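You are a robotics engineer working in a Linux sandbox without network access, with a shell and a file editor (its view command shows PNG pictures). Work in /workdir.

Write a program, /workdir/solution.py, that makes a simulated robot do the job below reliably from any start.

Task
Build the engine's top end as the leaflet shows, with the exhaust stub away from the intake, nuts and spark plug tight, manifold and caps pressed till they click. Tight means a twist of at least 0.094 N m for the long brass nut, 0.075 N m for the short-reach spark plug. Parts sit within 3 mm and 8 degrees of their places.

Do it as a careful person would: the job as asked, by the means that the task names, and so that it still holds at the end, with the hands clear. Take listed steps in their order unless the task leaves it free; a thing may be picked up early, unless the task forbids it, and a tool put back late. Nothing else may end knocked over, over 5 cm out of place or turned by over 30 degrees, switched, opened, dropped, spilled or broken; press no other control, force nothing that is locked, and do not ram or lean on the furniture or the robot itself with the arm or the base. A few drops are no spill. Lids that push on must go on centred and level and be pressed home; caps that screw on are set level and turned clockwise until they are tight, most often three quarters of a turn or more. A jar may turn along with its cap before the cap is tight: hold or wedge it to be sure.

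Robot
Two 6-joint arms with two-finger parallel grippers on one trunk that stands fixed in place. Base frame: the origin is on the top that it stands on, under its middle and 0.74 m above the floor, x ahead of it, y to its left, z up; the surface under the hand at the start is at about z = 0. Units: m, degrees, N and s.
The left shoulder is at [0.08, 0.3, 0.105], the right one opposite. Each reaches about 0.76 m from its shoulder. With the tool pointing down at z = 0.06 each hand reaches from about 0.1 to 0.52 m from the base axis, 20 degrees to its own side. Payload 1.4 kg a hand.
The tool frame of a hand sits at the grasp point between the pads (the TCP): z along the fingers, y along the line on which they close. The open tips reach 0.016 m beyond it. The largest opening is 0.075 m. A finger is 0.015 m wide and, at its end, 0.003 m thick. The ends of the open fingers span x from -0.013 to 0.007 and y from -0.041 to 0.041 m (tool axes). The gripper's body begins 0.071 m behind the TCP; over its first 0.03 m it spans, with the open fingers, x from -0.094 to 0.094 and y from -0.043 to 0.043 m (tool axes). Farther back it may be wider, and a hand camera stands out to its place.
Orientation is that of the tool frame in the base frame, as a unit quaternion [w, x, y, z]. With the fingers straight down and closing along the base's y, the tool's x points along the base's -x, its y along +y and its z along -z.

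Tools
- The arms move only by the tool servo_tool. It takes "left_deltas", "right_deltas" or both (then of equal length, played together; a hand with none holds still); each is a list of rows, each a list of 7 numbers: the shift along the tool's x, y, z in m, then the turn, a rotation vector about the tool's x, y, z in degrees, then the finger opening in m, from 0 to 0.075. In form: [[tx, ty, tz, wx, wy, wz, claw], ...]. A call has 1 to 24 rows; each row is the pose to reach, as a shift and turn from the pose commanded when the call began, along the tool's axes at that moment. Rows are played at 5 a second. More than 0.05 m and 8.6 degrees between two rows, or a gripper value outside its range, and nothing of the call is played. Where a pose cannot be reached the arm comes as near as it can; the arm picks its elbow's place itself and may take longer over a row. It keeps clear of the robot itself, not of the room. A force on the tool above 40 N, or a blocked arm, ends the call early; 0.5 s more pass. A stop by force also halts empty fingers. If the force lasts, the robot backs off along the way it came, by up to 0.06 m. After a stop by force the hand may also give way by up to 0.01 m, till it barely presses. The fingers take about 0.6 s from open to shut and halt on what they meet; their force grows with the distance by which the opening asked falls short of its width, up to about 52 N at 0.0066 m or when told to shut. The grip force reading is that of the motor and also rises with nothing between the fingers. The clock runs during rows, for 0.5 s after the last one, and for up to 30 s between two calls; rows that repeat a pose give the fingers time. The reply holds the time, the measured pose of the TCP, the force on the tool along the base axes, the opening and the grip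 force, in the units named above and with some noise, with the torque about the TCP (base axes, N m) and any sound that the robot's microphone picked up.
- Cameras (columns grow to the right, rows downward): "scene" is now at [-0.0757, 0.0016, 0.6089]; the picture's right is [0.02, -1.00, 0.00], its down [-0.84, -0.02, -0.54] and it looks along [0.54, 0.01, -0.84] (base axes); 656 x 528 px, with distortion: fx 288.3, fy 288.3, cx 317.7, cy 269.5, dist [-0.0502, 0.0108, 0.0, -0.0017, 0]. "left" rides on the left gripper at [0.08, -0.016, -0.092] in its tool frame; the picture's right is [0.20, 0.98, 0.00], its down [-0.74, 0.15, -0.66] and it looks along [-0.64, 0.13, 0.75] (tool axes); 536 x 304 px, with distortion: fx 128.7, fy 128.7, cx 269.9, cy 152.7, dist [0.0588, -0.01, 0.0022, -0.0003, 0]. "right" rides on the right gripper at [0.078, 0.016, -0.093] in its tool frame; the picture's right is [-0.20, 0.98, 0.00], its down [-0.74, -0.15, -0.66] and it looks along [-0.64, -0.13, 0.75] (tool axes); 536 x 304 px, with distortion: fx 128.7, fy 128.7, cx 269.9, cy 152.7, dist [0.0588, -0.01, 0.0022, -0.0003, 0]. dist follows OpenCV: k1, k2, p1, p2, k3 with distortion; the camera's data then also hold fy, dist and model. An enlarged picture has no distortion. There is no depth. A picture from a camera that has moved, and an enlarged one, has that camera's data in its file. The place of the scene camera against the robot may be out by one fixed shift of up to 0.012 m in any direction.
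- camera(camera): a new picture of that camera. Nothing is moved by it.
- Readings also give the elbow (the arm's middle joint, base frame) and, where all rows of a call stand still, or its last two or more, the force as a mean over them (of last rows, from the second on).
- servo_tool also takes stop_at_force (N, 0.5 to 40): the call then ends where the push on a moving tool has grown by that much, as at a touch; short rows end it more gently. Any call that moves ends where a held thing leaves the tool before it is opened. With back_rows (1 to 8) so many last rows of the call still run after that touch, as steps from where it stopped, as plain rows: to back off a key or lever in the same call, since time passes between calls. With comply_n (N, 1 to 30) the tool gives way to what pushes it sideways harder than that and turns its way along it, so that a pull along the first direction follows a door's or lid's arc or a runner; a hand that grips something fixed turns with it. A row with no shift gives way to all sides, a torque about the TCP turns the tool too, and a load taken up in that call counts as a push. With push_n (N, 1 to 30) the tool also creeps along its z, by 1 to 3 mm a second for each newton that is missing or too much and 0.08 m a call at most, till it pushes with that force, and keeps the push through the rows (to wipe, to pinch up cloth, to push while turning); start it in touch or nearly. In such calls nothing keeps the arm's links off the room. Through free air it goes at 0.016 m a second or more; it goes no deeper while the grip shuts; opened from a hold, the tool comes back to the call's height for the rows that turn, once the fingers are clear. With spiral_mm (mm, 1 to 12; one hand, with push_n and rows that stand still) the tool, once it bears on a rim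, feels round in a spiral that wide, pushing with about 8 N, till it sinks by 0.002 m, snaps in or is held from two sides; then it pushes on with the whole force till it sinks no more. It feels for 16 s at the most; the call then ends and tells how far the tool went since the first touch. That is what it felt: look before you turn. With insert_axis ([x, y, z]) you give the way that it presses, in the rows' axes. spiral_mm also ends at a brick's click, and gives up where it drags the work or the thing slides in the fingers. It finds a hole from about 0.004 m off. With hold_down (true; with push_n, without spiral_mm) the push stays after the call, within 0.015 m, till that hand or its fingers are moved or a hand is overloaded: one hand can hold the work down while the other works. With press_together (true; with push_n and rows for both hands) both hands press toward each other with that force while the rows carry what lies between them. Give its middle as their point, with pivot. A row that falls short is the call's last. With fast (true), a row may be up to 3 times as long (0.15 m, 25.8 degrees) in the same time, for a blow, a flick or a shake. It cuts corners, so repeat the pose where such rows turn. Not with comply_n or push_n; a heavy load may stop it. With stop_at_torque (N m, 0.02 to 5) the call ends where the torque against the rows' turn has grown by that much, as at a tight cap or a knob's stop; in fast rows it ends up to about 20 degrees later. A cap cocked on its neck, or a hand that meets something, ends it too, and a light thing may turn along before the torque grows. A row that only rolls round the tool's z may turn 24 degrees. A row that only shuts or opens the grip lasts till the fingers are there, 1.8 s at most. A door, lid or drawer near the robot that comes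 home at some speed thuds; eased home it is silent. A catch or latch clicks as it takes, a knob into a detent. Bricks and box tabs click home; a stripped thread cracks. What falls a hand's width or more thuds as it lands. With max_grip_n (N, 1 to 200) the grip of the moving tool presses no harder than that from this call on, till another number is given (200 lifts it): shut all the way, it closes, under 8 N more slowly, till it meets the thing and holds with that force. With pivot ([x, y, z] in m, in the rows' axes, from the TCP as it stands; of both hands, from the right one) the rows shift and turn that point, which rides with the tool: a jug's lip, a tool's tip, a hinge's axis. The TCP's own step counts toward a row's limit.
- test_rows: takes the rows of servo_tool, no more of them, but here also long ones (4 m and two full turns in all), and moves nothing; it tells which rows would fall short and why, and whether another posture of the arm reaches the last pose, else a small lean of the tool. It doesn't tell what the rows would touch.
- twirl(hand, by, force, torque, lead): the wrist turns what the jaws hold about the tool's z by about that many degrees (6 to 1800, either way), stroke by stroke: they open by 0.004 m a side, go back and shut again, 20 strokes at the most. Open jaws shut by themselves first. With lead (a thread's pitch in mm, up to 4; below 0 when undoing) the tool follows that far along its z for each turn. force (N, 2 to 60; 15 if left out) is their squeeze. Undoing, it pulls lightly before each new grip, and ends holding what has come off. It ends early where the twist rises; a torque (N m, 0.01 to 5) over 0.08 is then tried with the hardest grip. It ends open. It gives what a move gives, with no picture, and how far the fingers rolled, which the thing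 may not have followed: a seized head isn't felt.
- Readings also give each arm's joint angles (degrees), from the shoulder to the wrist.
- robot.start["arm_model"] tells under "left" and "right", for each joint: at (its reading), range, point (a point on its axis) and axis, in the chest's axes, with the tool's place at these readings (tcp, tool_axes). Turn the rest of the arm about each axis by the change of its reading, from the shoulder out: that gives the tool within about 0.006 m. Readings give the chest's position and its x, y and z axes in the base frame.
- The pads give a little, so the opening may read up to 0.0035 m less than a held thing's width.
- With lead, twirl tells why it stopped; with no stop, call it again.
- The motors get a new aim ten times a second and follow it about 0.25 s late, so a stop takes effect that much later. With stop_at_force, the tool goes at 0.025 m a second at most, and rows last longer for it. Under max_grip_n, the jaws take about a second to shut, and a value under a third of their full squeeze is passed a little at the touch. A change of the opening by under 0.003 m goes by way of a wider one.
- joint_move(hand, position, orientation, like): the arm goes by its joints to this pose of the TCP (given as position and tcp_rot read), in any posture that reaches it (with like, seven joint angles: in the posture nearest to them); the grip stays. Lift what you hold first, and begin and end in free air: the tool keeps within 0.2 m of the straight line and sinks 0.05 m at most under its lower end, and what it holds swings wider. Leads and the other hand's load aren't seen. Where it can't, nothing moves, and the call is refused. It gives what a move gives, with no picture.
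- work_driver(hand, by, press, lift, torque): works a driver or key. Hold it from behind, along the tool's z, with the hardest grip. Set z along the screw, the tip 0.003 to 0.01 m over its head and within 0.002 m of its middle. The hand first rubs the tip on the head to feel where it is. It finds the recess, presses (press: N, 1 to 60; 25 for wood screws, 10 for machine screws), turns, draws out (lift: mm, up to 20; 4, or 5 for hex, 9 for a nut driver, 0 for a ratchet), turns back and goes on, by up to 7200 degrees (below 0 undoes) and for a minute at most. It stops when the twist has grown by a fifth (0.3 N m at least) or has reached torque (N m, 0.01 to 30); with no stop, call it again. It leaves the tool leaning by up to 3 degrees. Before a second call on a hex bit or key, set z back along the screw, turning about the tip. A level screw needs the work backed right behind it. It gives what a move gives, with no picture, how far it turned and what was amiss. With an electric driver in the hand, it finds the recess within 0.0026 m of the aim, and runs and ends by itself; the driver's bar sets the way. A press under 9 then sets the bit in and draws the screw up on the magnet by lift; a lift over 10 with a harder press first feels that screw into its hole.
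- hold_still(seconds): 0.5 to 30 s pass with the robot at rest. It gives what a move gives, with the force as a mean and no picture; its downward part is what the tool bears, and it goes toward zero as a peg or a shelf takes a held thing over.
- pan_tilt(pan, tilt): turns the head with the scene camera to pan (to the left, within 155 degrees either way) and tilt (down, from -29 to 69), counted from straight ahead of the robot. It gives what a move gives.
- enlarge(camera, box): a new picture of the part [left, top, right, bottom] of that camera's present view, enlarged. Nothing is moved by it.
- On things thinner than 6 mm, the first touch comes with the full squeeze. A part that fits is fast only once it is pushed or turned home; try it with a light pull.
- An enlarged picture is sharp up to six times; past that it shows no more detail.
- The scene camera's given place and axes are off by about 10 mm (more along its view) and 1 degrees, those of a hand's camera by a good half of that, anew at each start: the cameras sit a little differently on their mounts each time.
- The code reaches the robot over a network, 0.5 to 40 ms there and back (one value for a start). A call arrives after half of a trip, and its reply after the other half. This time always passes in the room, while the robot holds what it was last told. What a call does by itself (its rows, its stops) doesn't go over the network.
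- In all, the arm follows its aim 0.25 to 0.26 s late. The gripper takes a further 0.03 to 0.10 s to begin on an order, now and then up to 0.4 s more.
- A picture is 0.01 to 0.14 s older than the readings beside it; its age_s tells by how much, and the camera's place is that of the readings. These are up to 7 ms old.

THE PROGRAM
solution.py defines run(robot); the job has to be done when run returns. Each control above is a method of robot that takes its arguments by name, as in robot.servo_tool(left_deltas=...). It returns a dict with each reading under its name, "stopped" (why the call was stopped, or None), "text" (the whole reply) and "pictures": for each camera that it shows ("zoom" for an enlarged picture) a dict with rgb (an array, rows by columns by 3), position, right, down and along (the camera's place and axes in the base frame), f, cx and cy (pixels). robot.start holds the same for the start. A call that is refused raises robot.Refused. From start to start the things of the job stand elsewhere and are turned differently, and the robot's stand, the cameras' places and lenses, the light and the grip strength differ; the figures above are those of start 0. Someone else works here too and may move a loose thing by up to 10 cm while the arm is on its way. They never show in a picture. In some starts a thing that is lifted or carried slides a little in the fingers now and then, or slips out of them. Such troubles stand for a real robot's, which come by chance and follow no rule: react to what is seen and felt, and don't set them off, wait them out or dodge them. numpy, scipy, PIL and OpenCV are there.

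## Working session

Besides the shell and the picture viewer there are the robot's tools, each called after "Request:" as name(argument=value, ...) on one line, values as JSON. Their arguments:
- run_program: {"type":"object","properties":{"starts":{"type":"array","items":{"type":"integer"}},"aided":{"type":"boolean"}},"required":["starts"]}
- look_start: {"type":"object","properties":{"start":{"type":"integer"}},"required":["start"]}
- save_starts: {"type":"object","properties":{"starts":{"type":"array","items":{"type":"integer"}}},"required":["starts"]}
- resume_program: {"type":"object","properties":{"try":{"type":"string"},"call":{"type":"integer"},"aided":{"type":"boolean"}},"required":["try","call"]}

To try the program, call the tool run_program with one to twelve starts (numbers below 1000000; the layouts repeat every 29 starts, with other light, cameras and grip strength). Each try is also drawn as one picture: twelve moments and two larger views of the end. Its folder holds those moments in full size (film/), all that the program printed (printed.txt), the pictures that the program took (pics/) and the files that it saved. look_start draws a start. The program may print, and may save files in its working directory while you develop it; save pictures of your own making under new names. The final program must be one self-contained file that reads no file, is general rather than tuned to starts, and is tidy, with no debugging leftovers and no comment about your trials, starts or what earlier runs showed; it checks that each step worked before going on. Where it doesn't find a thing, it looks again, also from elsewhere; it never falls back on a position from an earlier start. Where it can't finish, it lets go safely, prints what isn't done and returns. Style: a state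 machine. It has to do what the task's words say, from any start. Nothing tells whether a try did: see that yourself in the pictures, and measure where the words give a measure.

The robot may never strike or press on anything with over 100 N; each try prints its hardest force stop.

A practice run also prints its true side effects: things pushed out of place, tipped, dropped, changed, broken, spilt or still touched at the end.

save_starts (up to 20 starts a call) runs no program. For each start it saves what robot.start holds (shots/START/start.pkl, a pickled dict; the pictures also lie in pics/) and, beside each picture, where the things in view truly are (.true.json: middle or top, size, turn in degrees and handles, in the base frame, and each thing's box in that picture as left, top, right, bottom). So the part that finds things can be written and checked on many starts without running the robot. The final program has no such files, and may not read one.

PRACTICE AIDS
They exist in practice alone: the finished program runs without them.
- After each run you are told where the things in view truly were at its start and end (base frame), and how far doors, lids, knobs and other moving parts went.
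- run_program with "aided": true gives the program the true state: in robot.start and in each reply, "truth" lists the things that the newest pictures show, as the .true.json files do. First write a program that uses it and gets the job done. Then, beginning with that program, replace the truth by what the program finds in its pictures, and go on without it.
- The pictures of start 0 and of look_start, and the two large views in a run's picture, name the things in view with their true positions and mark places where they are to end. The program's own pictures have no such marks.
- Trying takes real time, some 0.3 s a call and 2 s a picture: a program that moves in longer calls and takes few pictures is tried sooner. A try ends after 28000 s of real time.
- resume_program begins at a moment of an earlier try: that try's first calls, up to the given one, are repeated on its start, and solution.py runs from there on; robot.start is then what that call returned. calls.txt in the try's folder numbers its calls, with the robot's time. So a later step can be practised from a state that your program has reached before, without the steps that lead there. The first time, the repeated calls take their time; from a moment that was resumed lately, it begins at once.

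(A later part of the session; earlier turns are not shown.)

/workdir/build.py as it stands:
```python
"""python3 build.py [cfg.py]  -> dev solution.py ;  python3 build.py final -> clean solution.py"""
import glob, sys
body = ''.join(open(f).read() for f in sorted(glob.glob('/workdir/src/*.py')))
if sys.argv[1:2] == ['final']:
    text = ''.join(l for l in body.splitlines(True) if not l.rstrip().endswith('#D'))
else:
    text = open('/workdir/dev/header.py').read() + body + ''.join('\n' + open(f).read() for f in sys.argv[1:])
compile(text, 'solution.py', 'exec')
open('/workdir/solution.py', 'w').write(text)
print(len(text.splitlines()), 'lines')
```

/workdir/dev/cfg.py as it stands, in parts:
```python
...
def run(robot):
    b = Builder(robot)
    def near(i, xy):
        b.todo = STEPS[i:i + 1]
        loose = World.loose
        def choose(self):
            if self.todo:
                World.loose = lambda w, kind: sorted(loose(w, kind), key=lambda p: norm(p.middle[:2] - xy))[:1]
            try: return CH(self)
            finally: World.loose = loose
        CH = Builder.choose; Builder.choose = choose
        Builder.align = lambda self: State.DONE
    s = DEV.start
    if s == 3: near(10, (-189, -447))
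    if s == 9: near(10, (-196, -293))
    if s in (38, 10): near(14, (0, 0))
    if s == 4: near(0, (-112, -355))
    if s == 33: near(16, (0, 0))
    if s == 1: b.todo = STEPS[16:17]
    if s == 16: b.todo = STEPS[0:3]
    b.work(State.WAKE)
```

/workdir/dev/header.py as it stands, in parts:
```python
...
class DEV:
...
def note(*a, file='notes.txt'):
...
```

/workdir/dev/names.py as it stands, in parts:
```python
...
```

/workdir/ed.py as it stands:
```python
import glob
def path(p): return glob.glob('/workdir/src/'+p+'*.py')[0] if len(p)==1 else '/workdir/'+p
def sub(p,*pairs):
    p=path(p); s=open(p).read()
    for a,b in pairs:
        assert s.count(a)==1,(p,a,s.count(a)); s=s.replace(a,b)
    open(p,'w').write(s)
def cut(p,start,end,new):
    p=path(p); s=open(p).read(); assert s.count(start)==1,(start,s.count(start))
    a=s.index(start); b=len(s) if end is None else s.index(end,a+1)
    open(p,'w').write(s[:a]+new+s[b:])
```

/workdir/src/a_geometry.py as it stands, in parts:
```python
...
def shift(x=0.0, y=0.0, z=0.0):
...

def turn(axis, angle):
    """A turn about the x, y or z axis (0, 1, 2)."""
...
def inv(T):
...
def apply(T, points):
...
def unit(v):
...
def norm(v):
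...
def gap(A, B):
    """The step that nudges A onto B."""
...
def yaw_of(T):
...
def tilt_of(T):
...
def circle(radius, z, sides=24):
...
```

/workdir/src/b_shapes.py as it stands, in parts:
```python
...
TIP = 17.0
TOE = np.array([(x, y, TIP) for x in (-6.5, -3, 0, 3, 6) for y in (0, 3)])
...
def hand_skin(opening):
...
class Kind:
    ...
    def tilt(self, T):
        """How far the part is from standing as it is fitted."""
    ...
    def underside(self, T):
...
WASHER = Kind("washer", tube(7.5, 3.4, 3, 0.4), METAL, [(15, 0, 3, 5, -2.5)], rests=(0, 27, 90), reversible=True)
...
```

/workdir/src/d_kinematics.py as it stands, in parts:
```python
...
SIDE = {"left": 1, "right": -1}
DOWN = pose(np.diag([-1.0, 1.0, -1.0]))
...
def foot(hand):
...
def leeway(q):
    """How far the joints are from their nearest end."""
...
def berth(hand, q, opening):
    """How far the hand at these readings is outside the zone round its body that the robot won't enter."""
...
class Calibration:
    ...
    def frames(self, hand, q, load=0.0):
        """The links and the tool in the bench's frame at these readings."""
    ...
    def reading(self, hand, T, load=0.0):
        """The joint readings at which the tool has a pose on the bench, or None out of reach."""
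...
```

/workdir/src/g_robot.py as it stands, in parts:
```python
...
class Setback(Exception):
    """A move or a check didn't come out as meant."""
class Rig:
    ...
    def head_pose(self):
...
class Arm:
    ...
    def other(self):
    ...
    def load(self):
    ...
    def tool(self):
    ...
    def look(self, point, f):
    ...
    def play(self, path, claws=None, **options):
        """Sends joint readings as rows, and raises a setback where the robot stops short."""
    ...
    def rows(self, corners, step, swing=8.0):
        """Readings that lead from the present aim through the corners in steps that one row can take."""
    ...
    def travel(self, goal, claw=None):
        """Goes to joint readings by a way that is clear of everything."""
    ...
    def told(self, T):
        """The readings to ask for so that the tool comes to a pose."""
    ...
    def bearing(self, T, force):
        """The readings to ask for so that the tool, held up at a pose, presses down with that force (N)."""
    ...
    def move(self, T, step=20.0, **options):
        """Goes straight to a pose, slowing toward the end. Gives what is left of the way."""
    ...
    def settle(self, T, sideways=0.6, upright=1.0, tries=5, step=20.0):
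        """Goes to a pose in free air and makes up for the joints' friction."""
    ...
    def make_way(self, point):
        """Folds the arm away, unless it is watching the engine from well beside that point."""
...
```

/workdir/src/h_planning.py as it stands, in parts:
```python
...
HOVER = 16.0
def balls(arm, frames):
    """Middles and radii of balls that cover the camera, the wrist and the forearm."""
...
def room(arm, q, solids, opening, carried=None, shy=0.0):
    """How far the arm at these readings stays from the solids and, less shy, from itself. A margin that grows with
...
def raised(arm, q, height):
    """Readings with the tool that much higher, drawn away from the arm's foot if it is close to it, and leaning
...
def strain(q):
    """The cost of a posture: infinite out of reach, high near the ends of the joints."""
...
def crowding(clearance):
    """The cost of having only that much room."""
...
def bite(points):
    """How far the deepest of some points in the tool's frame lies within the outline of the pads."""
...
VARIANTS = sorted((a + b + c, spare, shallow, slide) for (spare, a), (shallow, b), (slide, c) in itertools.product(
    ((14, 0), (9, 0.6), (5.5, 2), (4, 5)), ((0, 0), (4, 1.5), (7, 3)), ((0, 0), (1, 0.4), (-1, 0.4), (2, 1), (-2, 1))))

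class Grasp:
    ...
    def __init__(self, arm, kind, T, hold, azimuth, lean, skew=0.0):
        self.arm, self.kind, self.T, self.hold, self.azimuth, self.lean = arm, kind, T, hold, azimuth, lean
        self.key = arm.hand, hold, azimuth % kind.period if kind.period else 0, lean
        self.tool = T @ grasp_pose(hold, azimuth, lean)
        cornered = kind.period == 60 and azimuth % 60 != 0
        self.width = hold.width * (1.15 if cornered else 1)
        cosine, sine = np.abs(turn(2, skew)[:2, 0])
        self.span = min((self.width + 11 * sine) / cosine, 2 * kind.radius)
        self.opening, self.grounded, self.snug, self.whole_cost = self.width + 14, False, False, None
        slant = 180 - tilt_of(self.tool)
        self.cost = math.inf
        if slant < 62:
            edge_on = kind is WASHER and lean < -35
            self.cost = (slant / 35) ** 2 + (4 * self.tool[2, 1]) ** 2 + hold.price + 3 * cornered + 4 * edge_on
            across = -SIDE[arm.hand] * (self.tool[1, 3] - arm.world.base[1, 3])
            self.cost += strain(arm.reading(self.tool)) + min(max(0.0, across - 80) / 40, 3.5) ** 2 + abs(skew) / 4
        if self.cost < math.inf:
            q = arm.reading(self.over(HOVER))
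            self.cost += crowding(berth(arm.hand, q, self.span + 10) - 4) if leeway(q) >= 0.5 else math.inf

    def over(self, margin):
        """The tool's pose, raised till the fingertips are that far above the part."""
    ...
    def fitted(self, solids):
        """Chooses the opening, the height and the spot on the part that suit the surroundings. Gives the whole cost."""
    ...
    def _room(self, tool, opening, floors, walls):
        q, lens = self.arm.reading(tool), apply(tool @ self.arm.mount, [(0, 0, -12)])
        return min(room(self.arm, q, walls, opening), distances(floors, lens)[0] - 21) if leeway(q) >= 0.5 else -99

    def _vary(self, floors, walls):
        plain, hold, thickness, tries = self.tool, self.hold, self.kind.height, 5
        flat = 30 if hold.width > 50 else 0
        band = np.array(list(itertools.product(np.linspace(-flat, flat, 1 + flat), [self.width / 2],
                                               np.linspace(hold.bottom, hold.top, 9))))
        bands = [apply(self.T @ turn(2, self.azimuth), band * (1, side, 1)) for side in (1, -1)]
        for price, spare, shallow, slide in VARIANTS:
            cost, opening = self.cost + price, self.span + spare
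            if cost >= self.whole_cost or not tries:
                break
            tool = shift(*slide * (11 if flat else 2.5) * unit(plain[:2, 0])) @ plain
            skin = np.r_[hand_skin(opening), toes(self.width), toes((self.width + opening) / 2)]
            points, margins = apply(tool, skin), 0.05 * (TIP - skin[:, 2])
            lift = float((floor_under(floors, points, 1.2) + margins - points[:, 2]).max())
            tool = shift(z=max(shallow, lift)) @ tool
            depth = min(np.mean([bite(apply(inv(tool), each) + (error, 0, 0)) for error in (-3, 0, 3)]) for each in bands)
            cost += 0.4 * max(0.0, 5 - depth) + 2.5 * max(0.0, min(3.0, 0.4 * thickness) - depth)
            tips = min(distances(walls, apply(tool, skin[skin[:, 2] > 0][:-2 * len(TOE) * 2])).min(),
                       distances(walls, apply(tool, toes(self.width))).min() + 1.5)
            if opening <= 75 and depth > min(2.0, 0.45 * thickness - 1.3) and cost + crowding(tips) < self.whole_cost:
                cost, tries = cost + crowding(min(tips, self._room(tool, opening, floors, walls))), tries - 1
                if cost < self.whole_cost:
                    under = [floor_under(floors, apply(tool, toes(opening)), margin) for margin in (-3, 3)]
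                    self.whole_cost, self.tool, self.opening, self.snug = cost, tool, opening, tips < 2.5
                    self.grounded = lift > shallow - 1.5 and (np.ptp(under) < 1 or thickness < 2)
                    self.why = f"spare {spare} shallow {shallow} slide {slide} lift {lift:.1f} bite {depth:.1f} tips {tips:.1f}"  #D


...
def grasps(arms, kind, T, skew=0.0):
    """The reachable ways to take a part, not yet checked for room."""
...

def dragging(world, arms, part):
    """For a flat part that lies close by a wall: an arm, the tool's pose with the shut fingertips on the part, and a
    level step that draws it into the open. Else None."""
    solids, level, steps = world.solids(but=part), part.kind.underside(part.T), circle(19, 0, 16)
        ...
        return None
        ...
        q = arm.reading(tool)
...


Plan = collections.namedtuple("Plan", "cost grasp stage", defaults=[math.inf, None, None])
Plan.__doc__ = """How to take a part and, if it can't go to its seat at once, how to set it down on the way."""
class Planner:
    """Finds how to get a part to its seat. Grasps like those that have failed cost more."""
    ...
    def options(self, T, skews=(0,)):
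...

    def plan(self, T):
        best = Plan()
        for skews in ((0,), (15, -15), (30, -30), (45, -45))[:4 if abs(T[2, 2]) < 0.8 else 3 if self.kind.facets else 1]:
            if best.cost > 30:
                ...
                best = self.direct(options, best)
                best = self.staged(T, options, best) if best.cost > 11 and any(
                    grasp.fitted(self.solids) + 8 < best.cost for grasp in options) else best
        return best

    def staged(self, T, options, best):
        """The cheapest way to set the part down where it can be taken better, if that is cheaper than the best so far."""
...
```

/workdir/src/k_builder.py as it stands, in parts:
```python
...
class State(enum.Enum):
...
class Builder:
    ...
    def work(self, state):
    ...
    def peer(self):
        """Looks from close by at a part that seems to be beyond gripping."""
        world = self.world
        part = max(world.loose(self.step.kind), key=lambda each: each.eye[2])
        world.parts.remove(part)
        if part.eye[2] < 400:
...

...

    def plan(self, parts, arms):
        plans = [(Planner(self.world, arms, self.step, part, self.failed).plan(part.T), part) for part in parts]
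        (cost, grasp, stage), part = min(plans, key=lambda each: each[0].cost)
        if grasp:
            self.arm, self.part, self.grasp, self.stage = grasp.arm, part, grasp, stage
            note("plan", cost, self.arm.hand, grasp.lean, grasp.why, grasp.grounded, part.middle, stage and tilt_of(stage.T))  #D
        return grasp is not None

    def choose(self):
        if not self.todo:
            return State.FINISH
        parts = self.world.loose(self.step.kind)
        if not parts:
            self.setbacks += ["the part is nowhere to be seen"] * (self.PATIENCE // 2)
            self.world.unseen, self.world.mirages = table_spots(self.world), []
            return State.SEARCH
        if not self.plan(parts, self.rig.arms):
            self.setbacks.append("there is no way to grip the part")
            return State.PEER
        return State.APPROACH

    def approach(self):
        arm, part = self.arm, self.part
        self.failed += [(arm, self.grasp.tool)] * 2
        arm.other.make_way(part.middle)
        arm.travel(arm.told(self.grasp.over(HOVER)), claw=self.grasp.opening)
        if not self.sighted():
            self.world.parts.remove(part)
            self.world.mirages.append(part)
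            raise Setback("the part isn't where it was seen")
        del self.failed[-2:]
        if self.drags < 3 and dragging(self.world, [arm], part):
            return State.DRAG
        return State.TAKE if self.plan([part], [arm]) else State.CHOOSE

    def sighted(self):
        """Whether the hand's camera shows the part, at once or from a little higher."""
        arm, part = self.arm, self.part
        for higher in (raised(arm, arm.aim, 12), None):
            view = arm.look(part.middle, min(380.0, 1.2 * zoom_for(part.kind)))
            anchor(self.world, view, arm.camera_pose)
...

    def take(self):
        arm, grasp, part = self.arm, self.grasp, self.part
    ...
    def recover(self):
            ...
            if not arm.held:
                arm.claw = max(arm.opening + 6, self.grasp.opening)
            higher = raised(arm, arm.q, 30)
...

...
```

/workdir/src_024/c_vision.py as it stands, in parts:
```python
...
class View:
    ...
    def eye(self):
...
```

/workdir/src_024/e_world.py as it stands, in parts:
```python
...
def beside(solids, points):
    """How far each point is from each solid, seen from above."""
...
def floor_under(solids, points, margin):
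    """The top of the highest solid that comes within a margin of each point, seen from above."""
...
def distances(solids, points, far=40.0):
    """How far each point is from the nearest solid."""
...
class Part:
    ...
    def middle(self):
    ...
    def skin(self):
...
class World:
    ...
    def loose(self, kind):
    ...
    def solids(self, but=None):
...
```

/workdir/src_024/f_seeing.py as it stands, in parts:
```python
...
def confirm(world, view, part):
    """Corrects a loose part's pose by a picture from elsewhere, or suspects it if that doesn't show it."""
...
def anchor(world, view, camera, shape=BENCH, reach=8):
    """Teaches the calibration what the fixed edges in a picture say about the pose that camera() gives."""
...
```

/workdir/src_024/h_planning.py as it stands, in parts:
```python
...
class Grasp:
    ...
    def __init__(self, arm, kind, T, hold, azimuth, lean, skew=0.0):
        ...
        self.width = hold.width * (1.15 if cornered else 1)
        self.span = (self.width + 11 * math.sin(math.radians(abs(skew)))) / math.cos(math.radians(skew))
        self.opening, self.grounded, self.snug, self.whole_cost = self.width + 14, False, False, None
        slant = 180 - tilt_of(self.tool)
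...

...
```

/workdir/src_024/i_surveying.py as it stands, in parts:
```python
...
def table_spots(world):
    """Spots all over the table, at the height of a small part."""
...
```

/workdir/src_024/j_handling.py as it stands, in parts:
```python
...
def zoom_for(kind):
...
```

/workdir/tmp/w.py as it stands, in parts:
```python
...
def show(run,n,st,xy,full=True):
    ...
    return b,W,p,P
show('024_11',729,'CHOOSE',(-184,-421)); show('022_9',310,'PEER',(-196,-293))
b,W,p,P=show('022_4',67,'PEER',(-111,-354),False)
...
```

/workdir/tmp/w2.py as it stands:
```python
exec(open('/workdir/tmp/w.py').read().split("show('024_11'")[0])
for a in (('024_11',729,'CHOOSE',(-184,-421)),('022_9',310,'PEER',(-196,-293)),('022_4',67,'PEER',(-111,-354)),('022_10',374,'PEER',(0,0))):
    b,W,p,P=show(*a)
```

```bash
cd /workdir && cat > tmp/w3.py <<'E'
exec(open('/workdir/tmp/w.py').read().split("show('024_11'")[0])
def rep(g,P):
    q=g.arm.reading(g.tool); walls=P.solids[P.solids[:,7]>18]; f=g.arm.frames(q); m,r=balls(g.arm,f)
    print('  ',g.arm.hand,g.lean,q,'cost %.1f whole %.1f berth %.0f hover %.0f'%(g.cost,g.fitted(P.solids),berth(g.arm.hand,q,g.opening),berth(g.arm.hand,g.arm.reading(g.over(HOVER)),g.opening)),'skin %.0f'%distances(walls,apply(g.tool,hand_skin(g.opening))).min(),'balls %.0f %d'%((distances(walls,m,200.)-r).min(),(distances(walls,m,200.)-r).argmin()),'room %.1f'%room(g.arm,q,walls,g.opening),getattr(g,'why','')[:40])
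b,W,p,P=show('022_9',310,'PEER',(-196,-293),False)
o=P.options(p.T)
for h in SIDE:
    for g in sorted([g for g in o if g.arm.hand==h],key=lambda g:(g.fitted(P.solids),g.cost))[:3]: rep(g,P)
print([(x.kind.name,x.middle) for x in W.parts if norm(x.middle-p.middle)<90])
b,W,p,P=show('022_10',374,'PEER',(0,0),False)
for dz in (0,12):
  o=P.options(shift(z=dz)@p.T)
  for h in SIDE:
    for g in sorted([g for g in o if g.arm.hand==h],key=lambda g:(g.fitted(P.solids),g.cost))[:2]: rep(g,P)
b,W,p,P=show('022_4',67,'PEER',(-111,-354),False)
for sk in (45,60,75):
    o=P.options(p.T,(sk,)); print(sk)
    for g in sorted([g for g in o if abs(g.tool[2,1])<0.15 and g.tool[2,2]<-0.95],key=lambda g:(g.fitted(P.solids),g.cost))[:3]: rep(g,P)
E
python3 tmp/w3.py
```

```text
[('spark plug', array([-253.8, -266.5,   36.2])), ('nut', array([-196.2, -291.9,   11. ]))]
   left -50 [-77.7  40.1 -20.5  48.4 -50.1  64.3] cost 25.7 whole 31.3 berth 5 hover 40 skin 24 balls 50 0 room 1.4 spare 14 shallow 0 slide -1 lift -49.0 b
   left -55 [-76.3  39.  -16.1  43.  -55.1  63.6] cost 26.2 whole 31.7 berth 5 hover 40 skin 29 balls 45 0 room 1.4 spare 14 shallow 0 slide -1 lift -49.0 b
   right 10 [ 73.7 -18.4  53.2  64.8   2.8  15.2] cost 0.1 whole inf berth -24 hover 9 skin 35 balls -0 0 room -27.7 
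   right 5 [ 75.1 -24.5  55.2  63.9   1.7  16.8] cost 0.2 whole inf berth -24 hover 8 skin 35 balls -6 0 room -27.8 
   left -25 [-86.6  43.2 -35.7  59.4 -16.6  31.7] cost 20.9 whole 20.9 berth 16 hover 51 skin 10 balls 23 9 room 8.0 spare 14 shallow 0 slide 0 lift -60.9 bi
   left -30 [-85.6  37.8 -25.3  50.1 -19.5  31.5] cost 21.0 whole 21.0 berth 16 hover 51 skin 17 balls 25 8 room 12.1 spare 14 shallow 0 slide 0 lift -60.9 bi
   right -5 [ 78.7 -37.8  49.4  73.3  -1.3  20.6] cost 10.1 whole 18.0 berth 5 hover 9 skin 28 balls 19 0 room 1.0 spare 14 shallow 0 slide 0 lift -61.0 bi
   right -10 [ 81.  -42.7  50.6  72.4  -3.3  22.8] cost 10.2 whole 19.2 berth 5 hover 12 skin 25 balls 13 0 room 1.1 spare 9 shallow 0 slide -1 lift -61.0 bi
45
   right -70 [  8.  -11.7  56.8  59.5  -9.8 -39.7] cost 11.5 whole inf berth 16 hover 15 skin 23 balls 22 0 room 11.7 
   right 110 [  8.  -11.7  56.8  59.5  -9.8 -39.7] cost 11.5 whole inf berth 16 hover 15 skin 23 balls 22 0 room 11.7 
   right 105 [  4.7 -17.3  58.5  58.9  -7.3 -43.6] cost 11.8 whole inf berth 14 hover 11 skin 29 balls 25 0 room 10.2 
60
   right -70 [ 14.9 -16.7  60.1  59.6 -11.3 -47.8] cost 40.4 whole inf berth 11 hover 7 skin 22 balls 34 0 room 6.9 
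   right 110 [ 14.9 -16.7  60.1  59.6 -11.3 -47.8] cost 40.4 whole inf berth 11 hover 7 skin 22 balls 34 0 room 6.9 
75
   right 100 [-61.8 -16.2  58.8  59.1   8.6  38.7] cost 42.4 whole inf berth 10 hover 7 skin 31 balls 62 2 room 6.5 
   right -80 [-61.8 -16.2  58.8  59.1   8.6  38.7] cost 42.4 whole inf berth 10 hover 7 skin 31 balls 62 2 room 6.5 
```

```bash
cd /workdir && cat > tmp/e.py <<'E'
from ed import *
sub('h',('''    ((14, 0), (9, 0.6), (5.5, 2), (4, 5)), ((0, 0), (4, 1.5), (7, 3)), ((0, 0), (1, 0.4), (-1, 0.4), (2, 1), (-2, 1))))''',
'''    ((14, 0), (9, 0.6), (5.5, 2), (4, 5)), ((0, 0), (4, 1.5), (7, 3)), [(k, 0.3 * k * k) for k in range(-3, 4)]))'''))
E
PYTHONPATH=. python3 tmp/e.py; cat > tmp/w4.py <<'E'
exec(open('/workdir/tmp/w3.py').read().split("b,W,p,P=show('022_9'")[0])
b,W,p,P=show('022_9',310,'PEER',(-196,-293),False); print(tilt_of(p.T),yaw_of(p.T),W.calibration.x[40:46])
o=P.options(p.T,(0,15,-15,30,-30))
for g in sorted(o,key=lambda g:(g.fitted(P.solids),g.cost))[:4]: rep(g,P)
b,W,p,P=show('022_4',67,'PEER',(-111,-354),False)
floors=P.solids[(P.solids[:,7]<18)]
for sk in (30,45,60):
    o=grasps(b.rig.arms,p.kind,p.T,sk); r=[]
    for g in o:
        if g.arm.hand=='left': continue
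        bands=[apply(g.T@turn(2,g.azimuth),np.array([(0,s*g.width/2,z) for z in np.linspace(0,19,9)])) for s in (1,-1)]
        for sl in range(-10,11,2):
            tool=shift(*sl*unit(g.tool[:2,0]))@g.tool; skin=hand_skin(g.span+5); pts=apply(tool,skin)
            lift=max(0,float((floor_under(floors,pts,1.2)+0.05*(TIP-skin[:,2])-pts[:,2]).max())); tool=shift(z=lift)@tool
            q=g.arm.reading(tool); d=min(np.mean([bite(apply(inv(tool),band)+(e,0,0)) for e in (-3,0,3)]) for band in bands)
            if q is not None and berth(g.arm.hand,q,g.span+5)>3: r.append((round(d,1),round(berth(g.arm.hand,q,g.span+6),1),g.lean,sl,round(lift,1),q,round(g.cost,1)))
    r.sort(key=lambda e:-e[0]); print(sk,len(o)); [print('  ',*e) for e in r[:3]]
E
python3 tmp/w4.py; grep -h "dowel" runs/022_start4/notes.txt | head -8 | cut -c1-150; python3 -c "
import json,glob
for f in glob.glob('shots/4/pics/*scene*.true.json'):
    d=json.load(open(f)); d=d if isinstance(d,list) else d.get('things',d)
    print([x for x in d if 'dowel' in str(x)])"
```

```text
1.479753054555356 68.42762502303506 [ 0.  -0.1 -0.1  2.4 -0.7 -1.4]
   right 15 [ 28.9 -14.2  55.7  62.4   6.   21.3] cost 49.1 whole 53.8 berth 6 hover 6 skin 15 balls 20 0 room 1.6 spare 14 shallow 0 slide -1 lift -7.4 bi
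30 160
   0.2 3.6 80 -10 5.4 [-47.6 -20.7  57.2  70.7  -3.7  97.4] 33.3
   0.2 3.6 -100 -10 5.4 [-47.6 -20.7  57.2  70.7  -3.7  97.4] 33.3
   -0.7 6.1 75 -10 6.8 [-41.3 -19.1  55.7  72.4  -6.8 103.6] 12.3
45 182
   -1.7 15.9 90 10 6.4 [-25.1 -17.1  55.   66.7   8.  -75.3] 12.7
   -1.9 3.6 -120 4 8.4 [ -59.2  -13.7   55.1   74.    28.  -110.3] 13.8
   -1.9 11.3 -110 4 8.0 [-47.2 -18.1  55.4  70.7  22.3 -97.1] 13.3
60 178
   -3.0 4.9 100 -10 7.4 [-62.   -7.3  52.5  66.3   2.9  54.6] 23.5
   -3.0 4.9 -80 -10 7.4 [-62.   -7.3  52.5  66.3   2.9  54.6] 23.5
   -3.1 6.3 95 -10 7.9 [-57.5 -10.7  53.1  66.4   0.1  59. ] 16.8
0 0s == WAKE dowel
20 15s == SURVEY dowel
32 15s found dowel 0.59 [99.2 57.8 9.44] -7.49 0.13
42 62s == SEARCH dowel
46 67s found dowel 0.48 [-111.0 -354.7 4.21] 0.55 85.96
46 67s == SEARCH dowel
49 77s == SEARCH dowel
49 77s == SEARCH dowel
[{'name': 'hollow dowel', 'centre': [0.359, 0.063, 0.01], 'size': [0.01, 0.01, 0.019], 'yaw': -73.0, 'tilt': 0, 'foot_top_z': [0.0, 0.019], 'box': [286, 176, 291, 185]}]
```

```bash
cd /workdir && sed -n '/^def by_size/,/^def anchor/p' src/f_seeing.py; sed -n '/^class Part/,/^class World/p' src/e_world.py
```

```text
def by_size(world, view, kind, T):
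    """The pose near T that suits a close picture best, whatever the part may rest on."""
    sight = unit(view.eye - apply(T, kind.middle))
    found = [match([view], kind, shift(*depth * sight) @ T, (5, 5, 5, 2, 2, 8), world.bodies(), 7) for depth in (0, -7, 7)]
    return max(found, key=lambda each: each[0] + 0.02 * (each is found[0]))[1]


def confirm(world, view, part):
    """Corrects a loose part's pose by a picture from elsewhere, or suspects it if that doesn't show it."""
    kind, middle, sight = part.kind, part.middle, unit(part.eye - part.middle)
    world.parts.remove(part)
    guesses = [part.T] + supported(world.floors(), kind, part.T, part.eye)
    bulky = kind.radius > 11 and kind.height > 2
    guesses += [by_size(world, view, kind, shift(*depth * sight) @ part.T) for depth in (8, 16, 24) if bulky]
    seen = [at_rest(world, view, kind, T, 8, 0.55) for T in guesses]
    for tilt in kind.rests:
        seen += sightings(world, [view], kind, [tilt],
                          lambda spots, margin: np.linalg.norm(spots - middle, axis=1) < 35 + margin, 4)
    best = max(seen, key=lambda found: found.score + 0.025 * (found is seen[0])
               - 0.012 * min(norm(np.cross(found.middle - middle, sight)), 8))
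    best.T = by_size(world, view, kind, best.T) if bulky else best.T
    note("refind", kind.name, best.score, best.middle - middle, "z", kind.underside(best.T), "tilt", tilt_of(best.T), "unrest", unrest(world.solids(), kind, best.T))  #D
    mark_part([view], kind, best.T)  #D
    part.suspect = best.score < (TRACE if part.score > CLEAR and norm(best.middle - middle) < 1.5 else FAINT)
    if part.suspect:
        part.score = min(part.score, FAINT + 0.05)
    else:
        if kind is CYLINDER and best.T[:3, 0] @ part.T[:3, 0] < 0:
            best.T = best.T @ turn(2, 180)
        part.T, part.eye = facing_right([view], kind, best.T, world.bodies(), 10), best.eye
        part.score = max(best.score, CLEAR)
    world.parts.append(part)


def anchor(world, view, camera, shape=BENCH, reach=8):
class Part:
    """A part with its pose, how well it showed there and from where. It is suspect if a second look didn't show it."""

    def __init__(self, kind, T, score, eye):
        self.kind, self.T, self.score, self.eye = kind, T, score, eye
        self.fitted = self.suspect = False

    @property
    def middle(self):
        return apply(self.T, self.kind.middle)

    @property
    def skin(self):
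        return apply(self.T, self.kind.skin)

    def overlaps(self, other):
        """Whether the two can't both be there, or are one part seen at two depths."""
        if self.kind is other.kind and norm(np.cross(other.middle - self.middle, unit(self.eye - self.middle))) < 6:
            return True
        return any(beside(np.array([solid(a.skin)]), b.middle[None])[0, 0] < 0
                   and b.skin[:, 2].min() < a.skin[:, 2].max() - 0.6 and a.skin[:, 2].min() < b.skin[:, 2].max() + 1
                   for a, b in ((self, other), (other, self))) or norm(self.middle - other.middle) < 8


class World:
```

```bash
cd /workdir && cat > tmp/e.py <<'E'
from ed import *
cut('h','def dragging(','Plan = collections','''def hemmed_in(world, part):
    """Whether it is a washer that lies flat and close by a wall."""
    solids = world.solids(but=part)
    walls = solids[solids[:, 7] > part.kind.underside(part.T) + 1.5]
    return part.kind is WASHER and part.kind.tilt(part.T) < 10 and beside(walls, part.middle[None]).min() < 14


def dragging(world, arms, part):
    """How to bring a part into the open with the shut fingertips, on it if it is flat and else behind it: the arm,
    the tool's pose and a level step. None if there is no way."""
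    solids, skin, level = world.solids(but=part), part.skin, part.kind.underside(part.T)
    flat = skin[:, 2].max() < level + 6
    walls, steps = solids[solids[:, 7] > level + 2.5], circle(19 if flat else 32, 0, 16)
    feet = apply(world.base, [foot(hand) * (1, 1, 0) for hand in SIDE])
    free = sum(np.minimum(beside(walls, part.middle + share * steps).min(0), 25) for share in (0.5, 1))
    free += floor_under(solids, part.middle + steps, -3).clip(max=level)
    free += np.linalg.norm(part.middle + steps - feet[:, None], axis=2).min(0).clip(max=150)
    for step in steps[np.argsort(-free)[:6]]:
        if beside(walls, skin + step / 2).min() < min(beside(walls, skin).min(), 0) - 2:
            continue
        x, y, _ = part.middle + (0.15 * step if flat else unit(step) * (((skin - part.middle) @ unit(step)).min() - 10))
        options = []
        for arm, yaw, lean in itertools.product(arms, range(0, 360, 15), (0,) if flat else range(-45, 46, 15)):
            tool = shift(x, y, level + flat * part.kind.height) @ turn(2, yaw) @ turn(1, lean) @ DOWN @ shift(z=-TIP)
            tool = shift(z=6 * abs(tool[2, 0])) @ tool
            way = [arm.reading(shift(*aside) @ tool) for aside in ((0, 0, 0), step * (not flat), (0, 0, 2 * HOVER))]
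            if all(leeway(q) >= 1 for q in way):
                options.append((strain(way[0]) + (lean / 25) ** 2 + crowding(min(room(arm, q, walls, 0) for q in way) - 2),
                                arm, tool, step))
        cost, *best = min(options, key=lambda each: each[0], default=[math.inf])
        if cost < 30:
            return best
    return None


''')
sub('h',('''            self.cost += crowding(berth(arm.hand, q, self.span + 10) - 4) if leeway(q) >= 0.5 else math.inf
''','''            self.cost += 0 if leeway(q) >= 0.5 and berth(arm.hand, q, self.span) > -4 else math.inf
'''),('''        q, lens = self.arm.reading(tool), apply(tool @ self.arm.mount, [(0, 0, -12)])
        return min(room(self.arm, q, walls, opening), distances(floors, lens)[0] - 21) if leeway(q) >= 0.5 else -99
''','''        arm, rise = self.arm, self.over(HOVER)[2, 3] - tool[2, 3]
        q, higher, lens = arm.reading(tool), arm.reading(shift(z=rise) @ tool), apply(tool @ arm.mount, [(0, 0, -12)])
        if min(leeway(q), leeway(higher)) < 0.5:
            return -99
        return min(room(arm, q, walls, opening), distances(floors, lens)[0] - 21, berth(arm.hand, higher, opening) - 3)
'''),("self.kind.height, 5\n","self.kind.height, 8\n"),
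('''                best = self.staged(T, options, best) if best.cost > 11 and any(
                    grasp.fitted(self.solids) + 8 < best.cost for grasp in options) else best
''','''                if best.cost > 11 and any(grasp.fitted(self.solids) < best.cost for grasp in options):
                    best = self.staged(T, options, best)
'''),
("((0,), (15, -15), (30, -30), (45, -45))[:4 if abs(T[2, 2]) < 0.8 else 3 if self.kind.facets else 1]","((0,), (15, -15), (30, -30))[:3 if self.kind.facets or abs(T[2, 2]) < 0.8 else 1]"),
('''        cosine, sine = np.abs(turn(2, skew)[:2, 0])
        self.span = min((self.width + 11 * sine) / cosine, 2 * kind.radius)
''','''        self.span = (self.width + 11 * math.sin(math.radians(abs(skew)))) / math.cos(math.radians(skew))
'''))
cut('k','    def plan(self','    def take(self','''    def plan(self, parts, arms):
        """Chooses the part that is easiest to fit, and the way. Gives the cost."""
        plans = [(Planner(self.world, arms, self.step, part, self.failed).plan(part.T), part) for part in parts]
        (cost, grasp, stage), self.part = min(plans, key=lambda each: (each[0].cost, -each[1].eye[2]))
        if grasp:
            self.arm, self.grasp, self.stage = grasp.arm, grasp, stage
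            note("plan", cost, self.arm.hand, grasp.lean, grasp.why, grasp.grounded, self.part.middle, stage and tilt_of(stage.T))  #D
        return cost

    def choose(self):
        if not self.todo:
            return State.FINISH
        parts = self.world.loose(self.step.kind)
        if not parts:
            self.setbacks += ["the part is nowhere to be seen"] * (self.PATIENCE // 2)
            self.world.unseen, self.world.mirages = table_spots(self.world), []
            return State.SEARCH
        cost = self.plan(parts, self.rig.arms)
        if cost > 55 and self.part.eye[2] < 400 and self.drags < 3 and dragging(self.world, self.rig.arms, self.part):
            return State.DRAG
        if cost == math.inf:
            self.setbacks.append("there is no way to grip the part")
            return State.PEER
        return State.APPROACH

    def approach(self):
        arm, part = self.arm, self.part
        self.failed += [(arm, self.grasp.tool)] * 2
        arm.other.make_way(part.middle)
        arm.travel(arm.told(self.grasp.over(HOVER)), claw=self.grasp.opening)
        self.sight()
        del self.failed[-2:]
        if self.drags < 3 and hemmed_in(self.world, part) and dragging(self.world, [arm], part):
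            return State.DRAG
        return State.TAKE if self.plan([part], [arm]) < math.inf else State.CHOOSE

    def sight(self):
        """Finds the part with the hand's camera, at once or from a little higher, or else forgets it."""
        arm, part = self.arm, self.part
        for higher in (raised(arm, arm.aim, 12), None):
            view = arm.look(part.middle, min(380.0, 1.2 * zoom_for(part.kind)))
            anchor(self.world, view, arm.camera_pose)
            confirm(self.world, view, part)
            if not part.suspect:
                return
            if higher is not None:
                arm.play(arm.rows([higher], 5) + [higher] * 4)
        self.world.parts.remove(part)
        self.world.mirages.append(part)
        raise Setback("the part isn't where it was seen")

    def drag(self):
        """Draws or pushes a part away from what it lies against, so that the fingers get round it."""
        part = self.part
        self.drags += 1
        arm, tool, step = dragging(self.world, self.rig.arms, part)
        self.arm, middle, above = arm, part.middle, part.skin[:, 2].max() - apply(tool, TOE)[:, 2].min() + HOVER
        arm.other.make_way(middle)
        arm.travel(arm.told(shift(z=above) @ tool), claw=0)
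        self.sight()
        tool = shift(*(part.middle - middle)[:2]) @ tool
        arm.settle(shift(z=above - 8) @ tool, 1.0, 3.0, 3)
        arm.move(shift(z=-2) @ tool, 5)
        arm.play([arm.bearing(shift(*share * step) @ tool, 3) for share in np.linspace(0, 1.25, round(norm(step) / 2.4))])
        note("dragged", gap(tool, arm.tool), step)  #D
        part.T, part.eye = shift(*gap(tool, arm.tool)[:2]) @ part.T, self.rig.head_pose()[:3, 3]
        arm.move(shift(*step[:2], above) @ tool, 10)
        return State.CHOOSE

''')
sub('k',('''        world = self.world
        part = max(world.loose(self.step.kind), key=lambda each: each.eye[2])
''','''        world, part = self.world, self.part
'''),("arm.claw = max(arm.opening + 6, self.grasp.opening)","arm.claw = max(arm.opening + 6, self.grasp.opening if self.grasp else 0)"))
E
PYTHONPATH=. python3 tmp/e.py; cat >> tmp/w2.py <<'E'
    t=time.time(); d=dragging(W,b.rig.arms,p); print('   drag',d and (d[0].hand,d[0].reading(d[1]),d[1][:3,3],d[2]),'%.1fs'%(time.time()-t))
E
python3 tmp/w2.py; grep -c "== DRAG" runs/024*/notes.txt; cat dev/o.py | tail -22
```

```text
024_11 [-183.7 -421.2    9. ] => 15.5 ('right', 40, 'spare 9 shallow 0 slide -1 lift -5.7 bite 3.2 tips 40.0', array([-54.4,  18.3,  39.7,  70. ,   1.8,   2.2]), 'berth 6 6', '5.7') ('0', array([-165.,  -45.]), '3.0') 1.8s
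   drag ('right', array([-33. ,  23.6,  39.7,  70. ,  -2. ,  -2.2]), array([-169.9, -410.3,   16.3]), array([ -6.2, -31.4,   0. ])) 0.7s
022_9 [-196.2 -291.9   11. ] => 21.4 ('right', 15, 'spare 14 shallow 0 slide -1 lift -7.4 bite 3.1 tips 29.4', array([ 29.6, -14.8,  55.8,  62.4,   5.6,  22.1]), 'berth 5 5', '14.2') ('0', array([-165.,  -45.]), '0.3') 1.6s
   drag None 0.9s
022_4 [-111.  -354.7    4.2] => inf None None 30.0s
   drag ('right', array([-67.5,  -2.6,  56.9,  61.5,  16.9,  30.8]), array([-110. , -346.7,   16.5]), array([ -6.2, -31.4,   0. ])) 0.8s
022_10 [-243.4 -266.3   36.2] => 40.3 ('left', -25, 'spare 14 shallow 4 slide 0 lift -48.9 bite 3.0 tips 31.0', array([-86.6,  43. , -33.6,  57.4, -16.6,  31.7]), 'berth 8 39', '23.6') ('0', array([-30., 450.]), '10.5') 10.2s
   drag None 1.1s
runs/024_start11/notes.txt:1
runs/024_start12/notes.txt:0
runs/024_start14/notes.txt:0
runs/024_start15/notes.txt:1
runs/024_start2/notes.txt:0
runs/024_start5/notes.txt:3
runs/024_start6/notes.txt:1
runs/024_start7/notes.txt:2
    im = cv2.resize(v.rgb[:, :, ::-1], None, fx=k, fy=k)
    for shape, T, c in items:
        for u, w in v.project(apply(T, outline(shape, T, v.eye, most=400)[0])) * k:
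            if 0 <= u < im.shape[1] and 0 <= w < im.shape[0]: im[int(w), int(u)] = c
    return im
def tile(ims, cols, f='tmp/a.png'):
    h, w = max(i.shape[0] for i in ims), max(i.shape[1] for i in ims); rows = -(-len(ims) // cols); o = np.zeros((h * rows, w * cols, 3), np.uint8)
    for k, i in enumerate(ims): o[k // cols * h:, k % cols * w:][:i.shape[0], :i.shape[1]] = i
    cv2.imwrite(f, o)
def last_views(run, n, state, k):
    """the builder saved at call n and its last k pictures"""
    run = run if 'start' in run else run.replace('_', '_start')
    calls = {int(l.split()[0]): l.split()[-1] for l in open('runs/%s/calls.txt' % run)}
    pics = sorted(int(os.path.basename(f).split('_')[0]) for f in glob.glob('runs/%s/pics/*zoom.png' % run))
    num = dict(zip([m for m in calls if calls[m] == 'enlarge'][::-1], pics[::-1]))
    b = load(run, n, state); vs = [pic(run, num[m]) for m in sorted(m for m in num if m <= n)[-k:]]
    for v in vs:
        if v.width > 600: v.T = b.rig.head_pose(); v.near = b.rig.stands() + [x for a in b.rig.arms for x in a.bodies()]
        else:
            a = min(b.rig.arms, key=lambda a: norm((b.world.base @ v.read - a.camera_pose())[:3, 3]))
            v.T = a.camera_pose(); v.wood = b.rig.lenses[a.hand].wood; v.near = b.rig.stands() + a.other.bodies() + [x for x in a.bodies() if x[0] not in (WRIST, LENS)]
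    return b, vs
```

```bash
cd /workdir && python3 - <<'E'
s=open('dev/cfg.py').read()
a=s.index("    s = DEV.start"); s=s[:a]+'''    s = DEV.start % 29
    if s == 3: near(10, (-189, -447))
    if DEV.start == 9: near(10, (-196, -293))
    if DEV.start == 38 or s == 10: near(14, (0, 0))
    if s == 4: near(0, (-112, -355))
    if s == 11: near(10, (-184, -421))
    b.work(State.WAKE)
'''
open('dev/cfg.py','w').write(s)
E
python3 dev/names.py; python3 build.py dev/cfg.py
```

```text
undefined set()
unused ['__add__', '__init__', '__radd__', 'align', 'approach', 'check', 'choose', 'drag', 'extra', 'finish', 'io', 'marks', 'offer', 'peer', 'persistent_id', 'persistent_load', 'regrip', 'restore', 'screw', 'survey', 'tag', 'take', 'wake']
2720 lines
```

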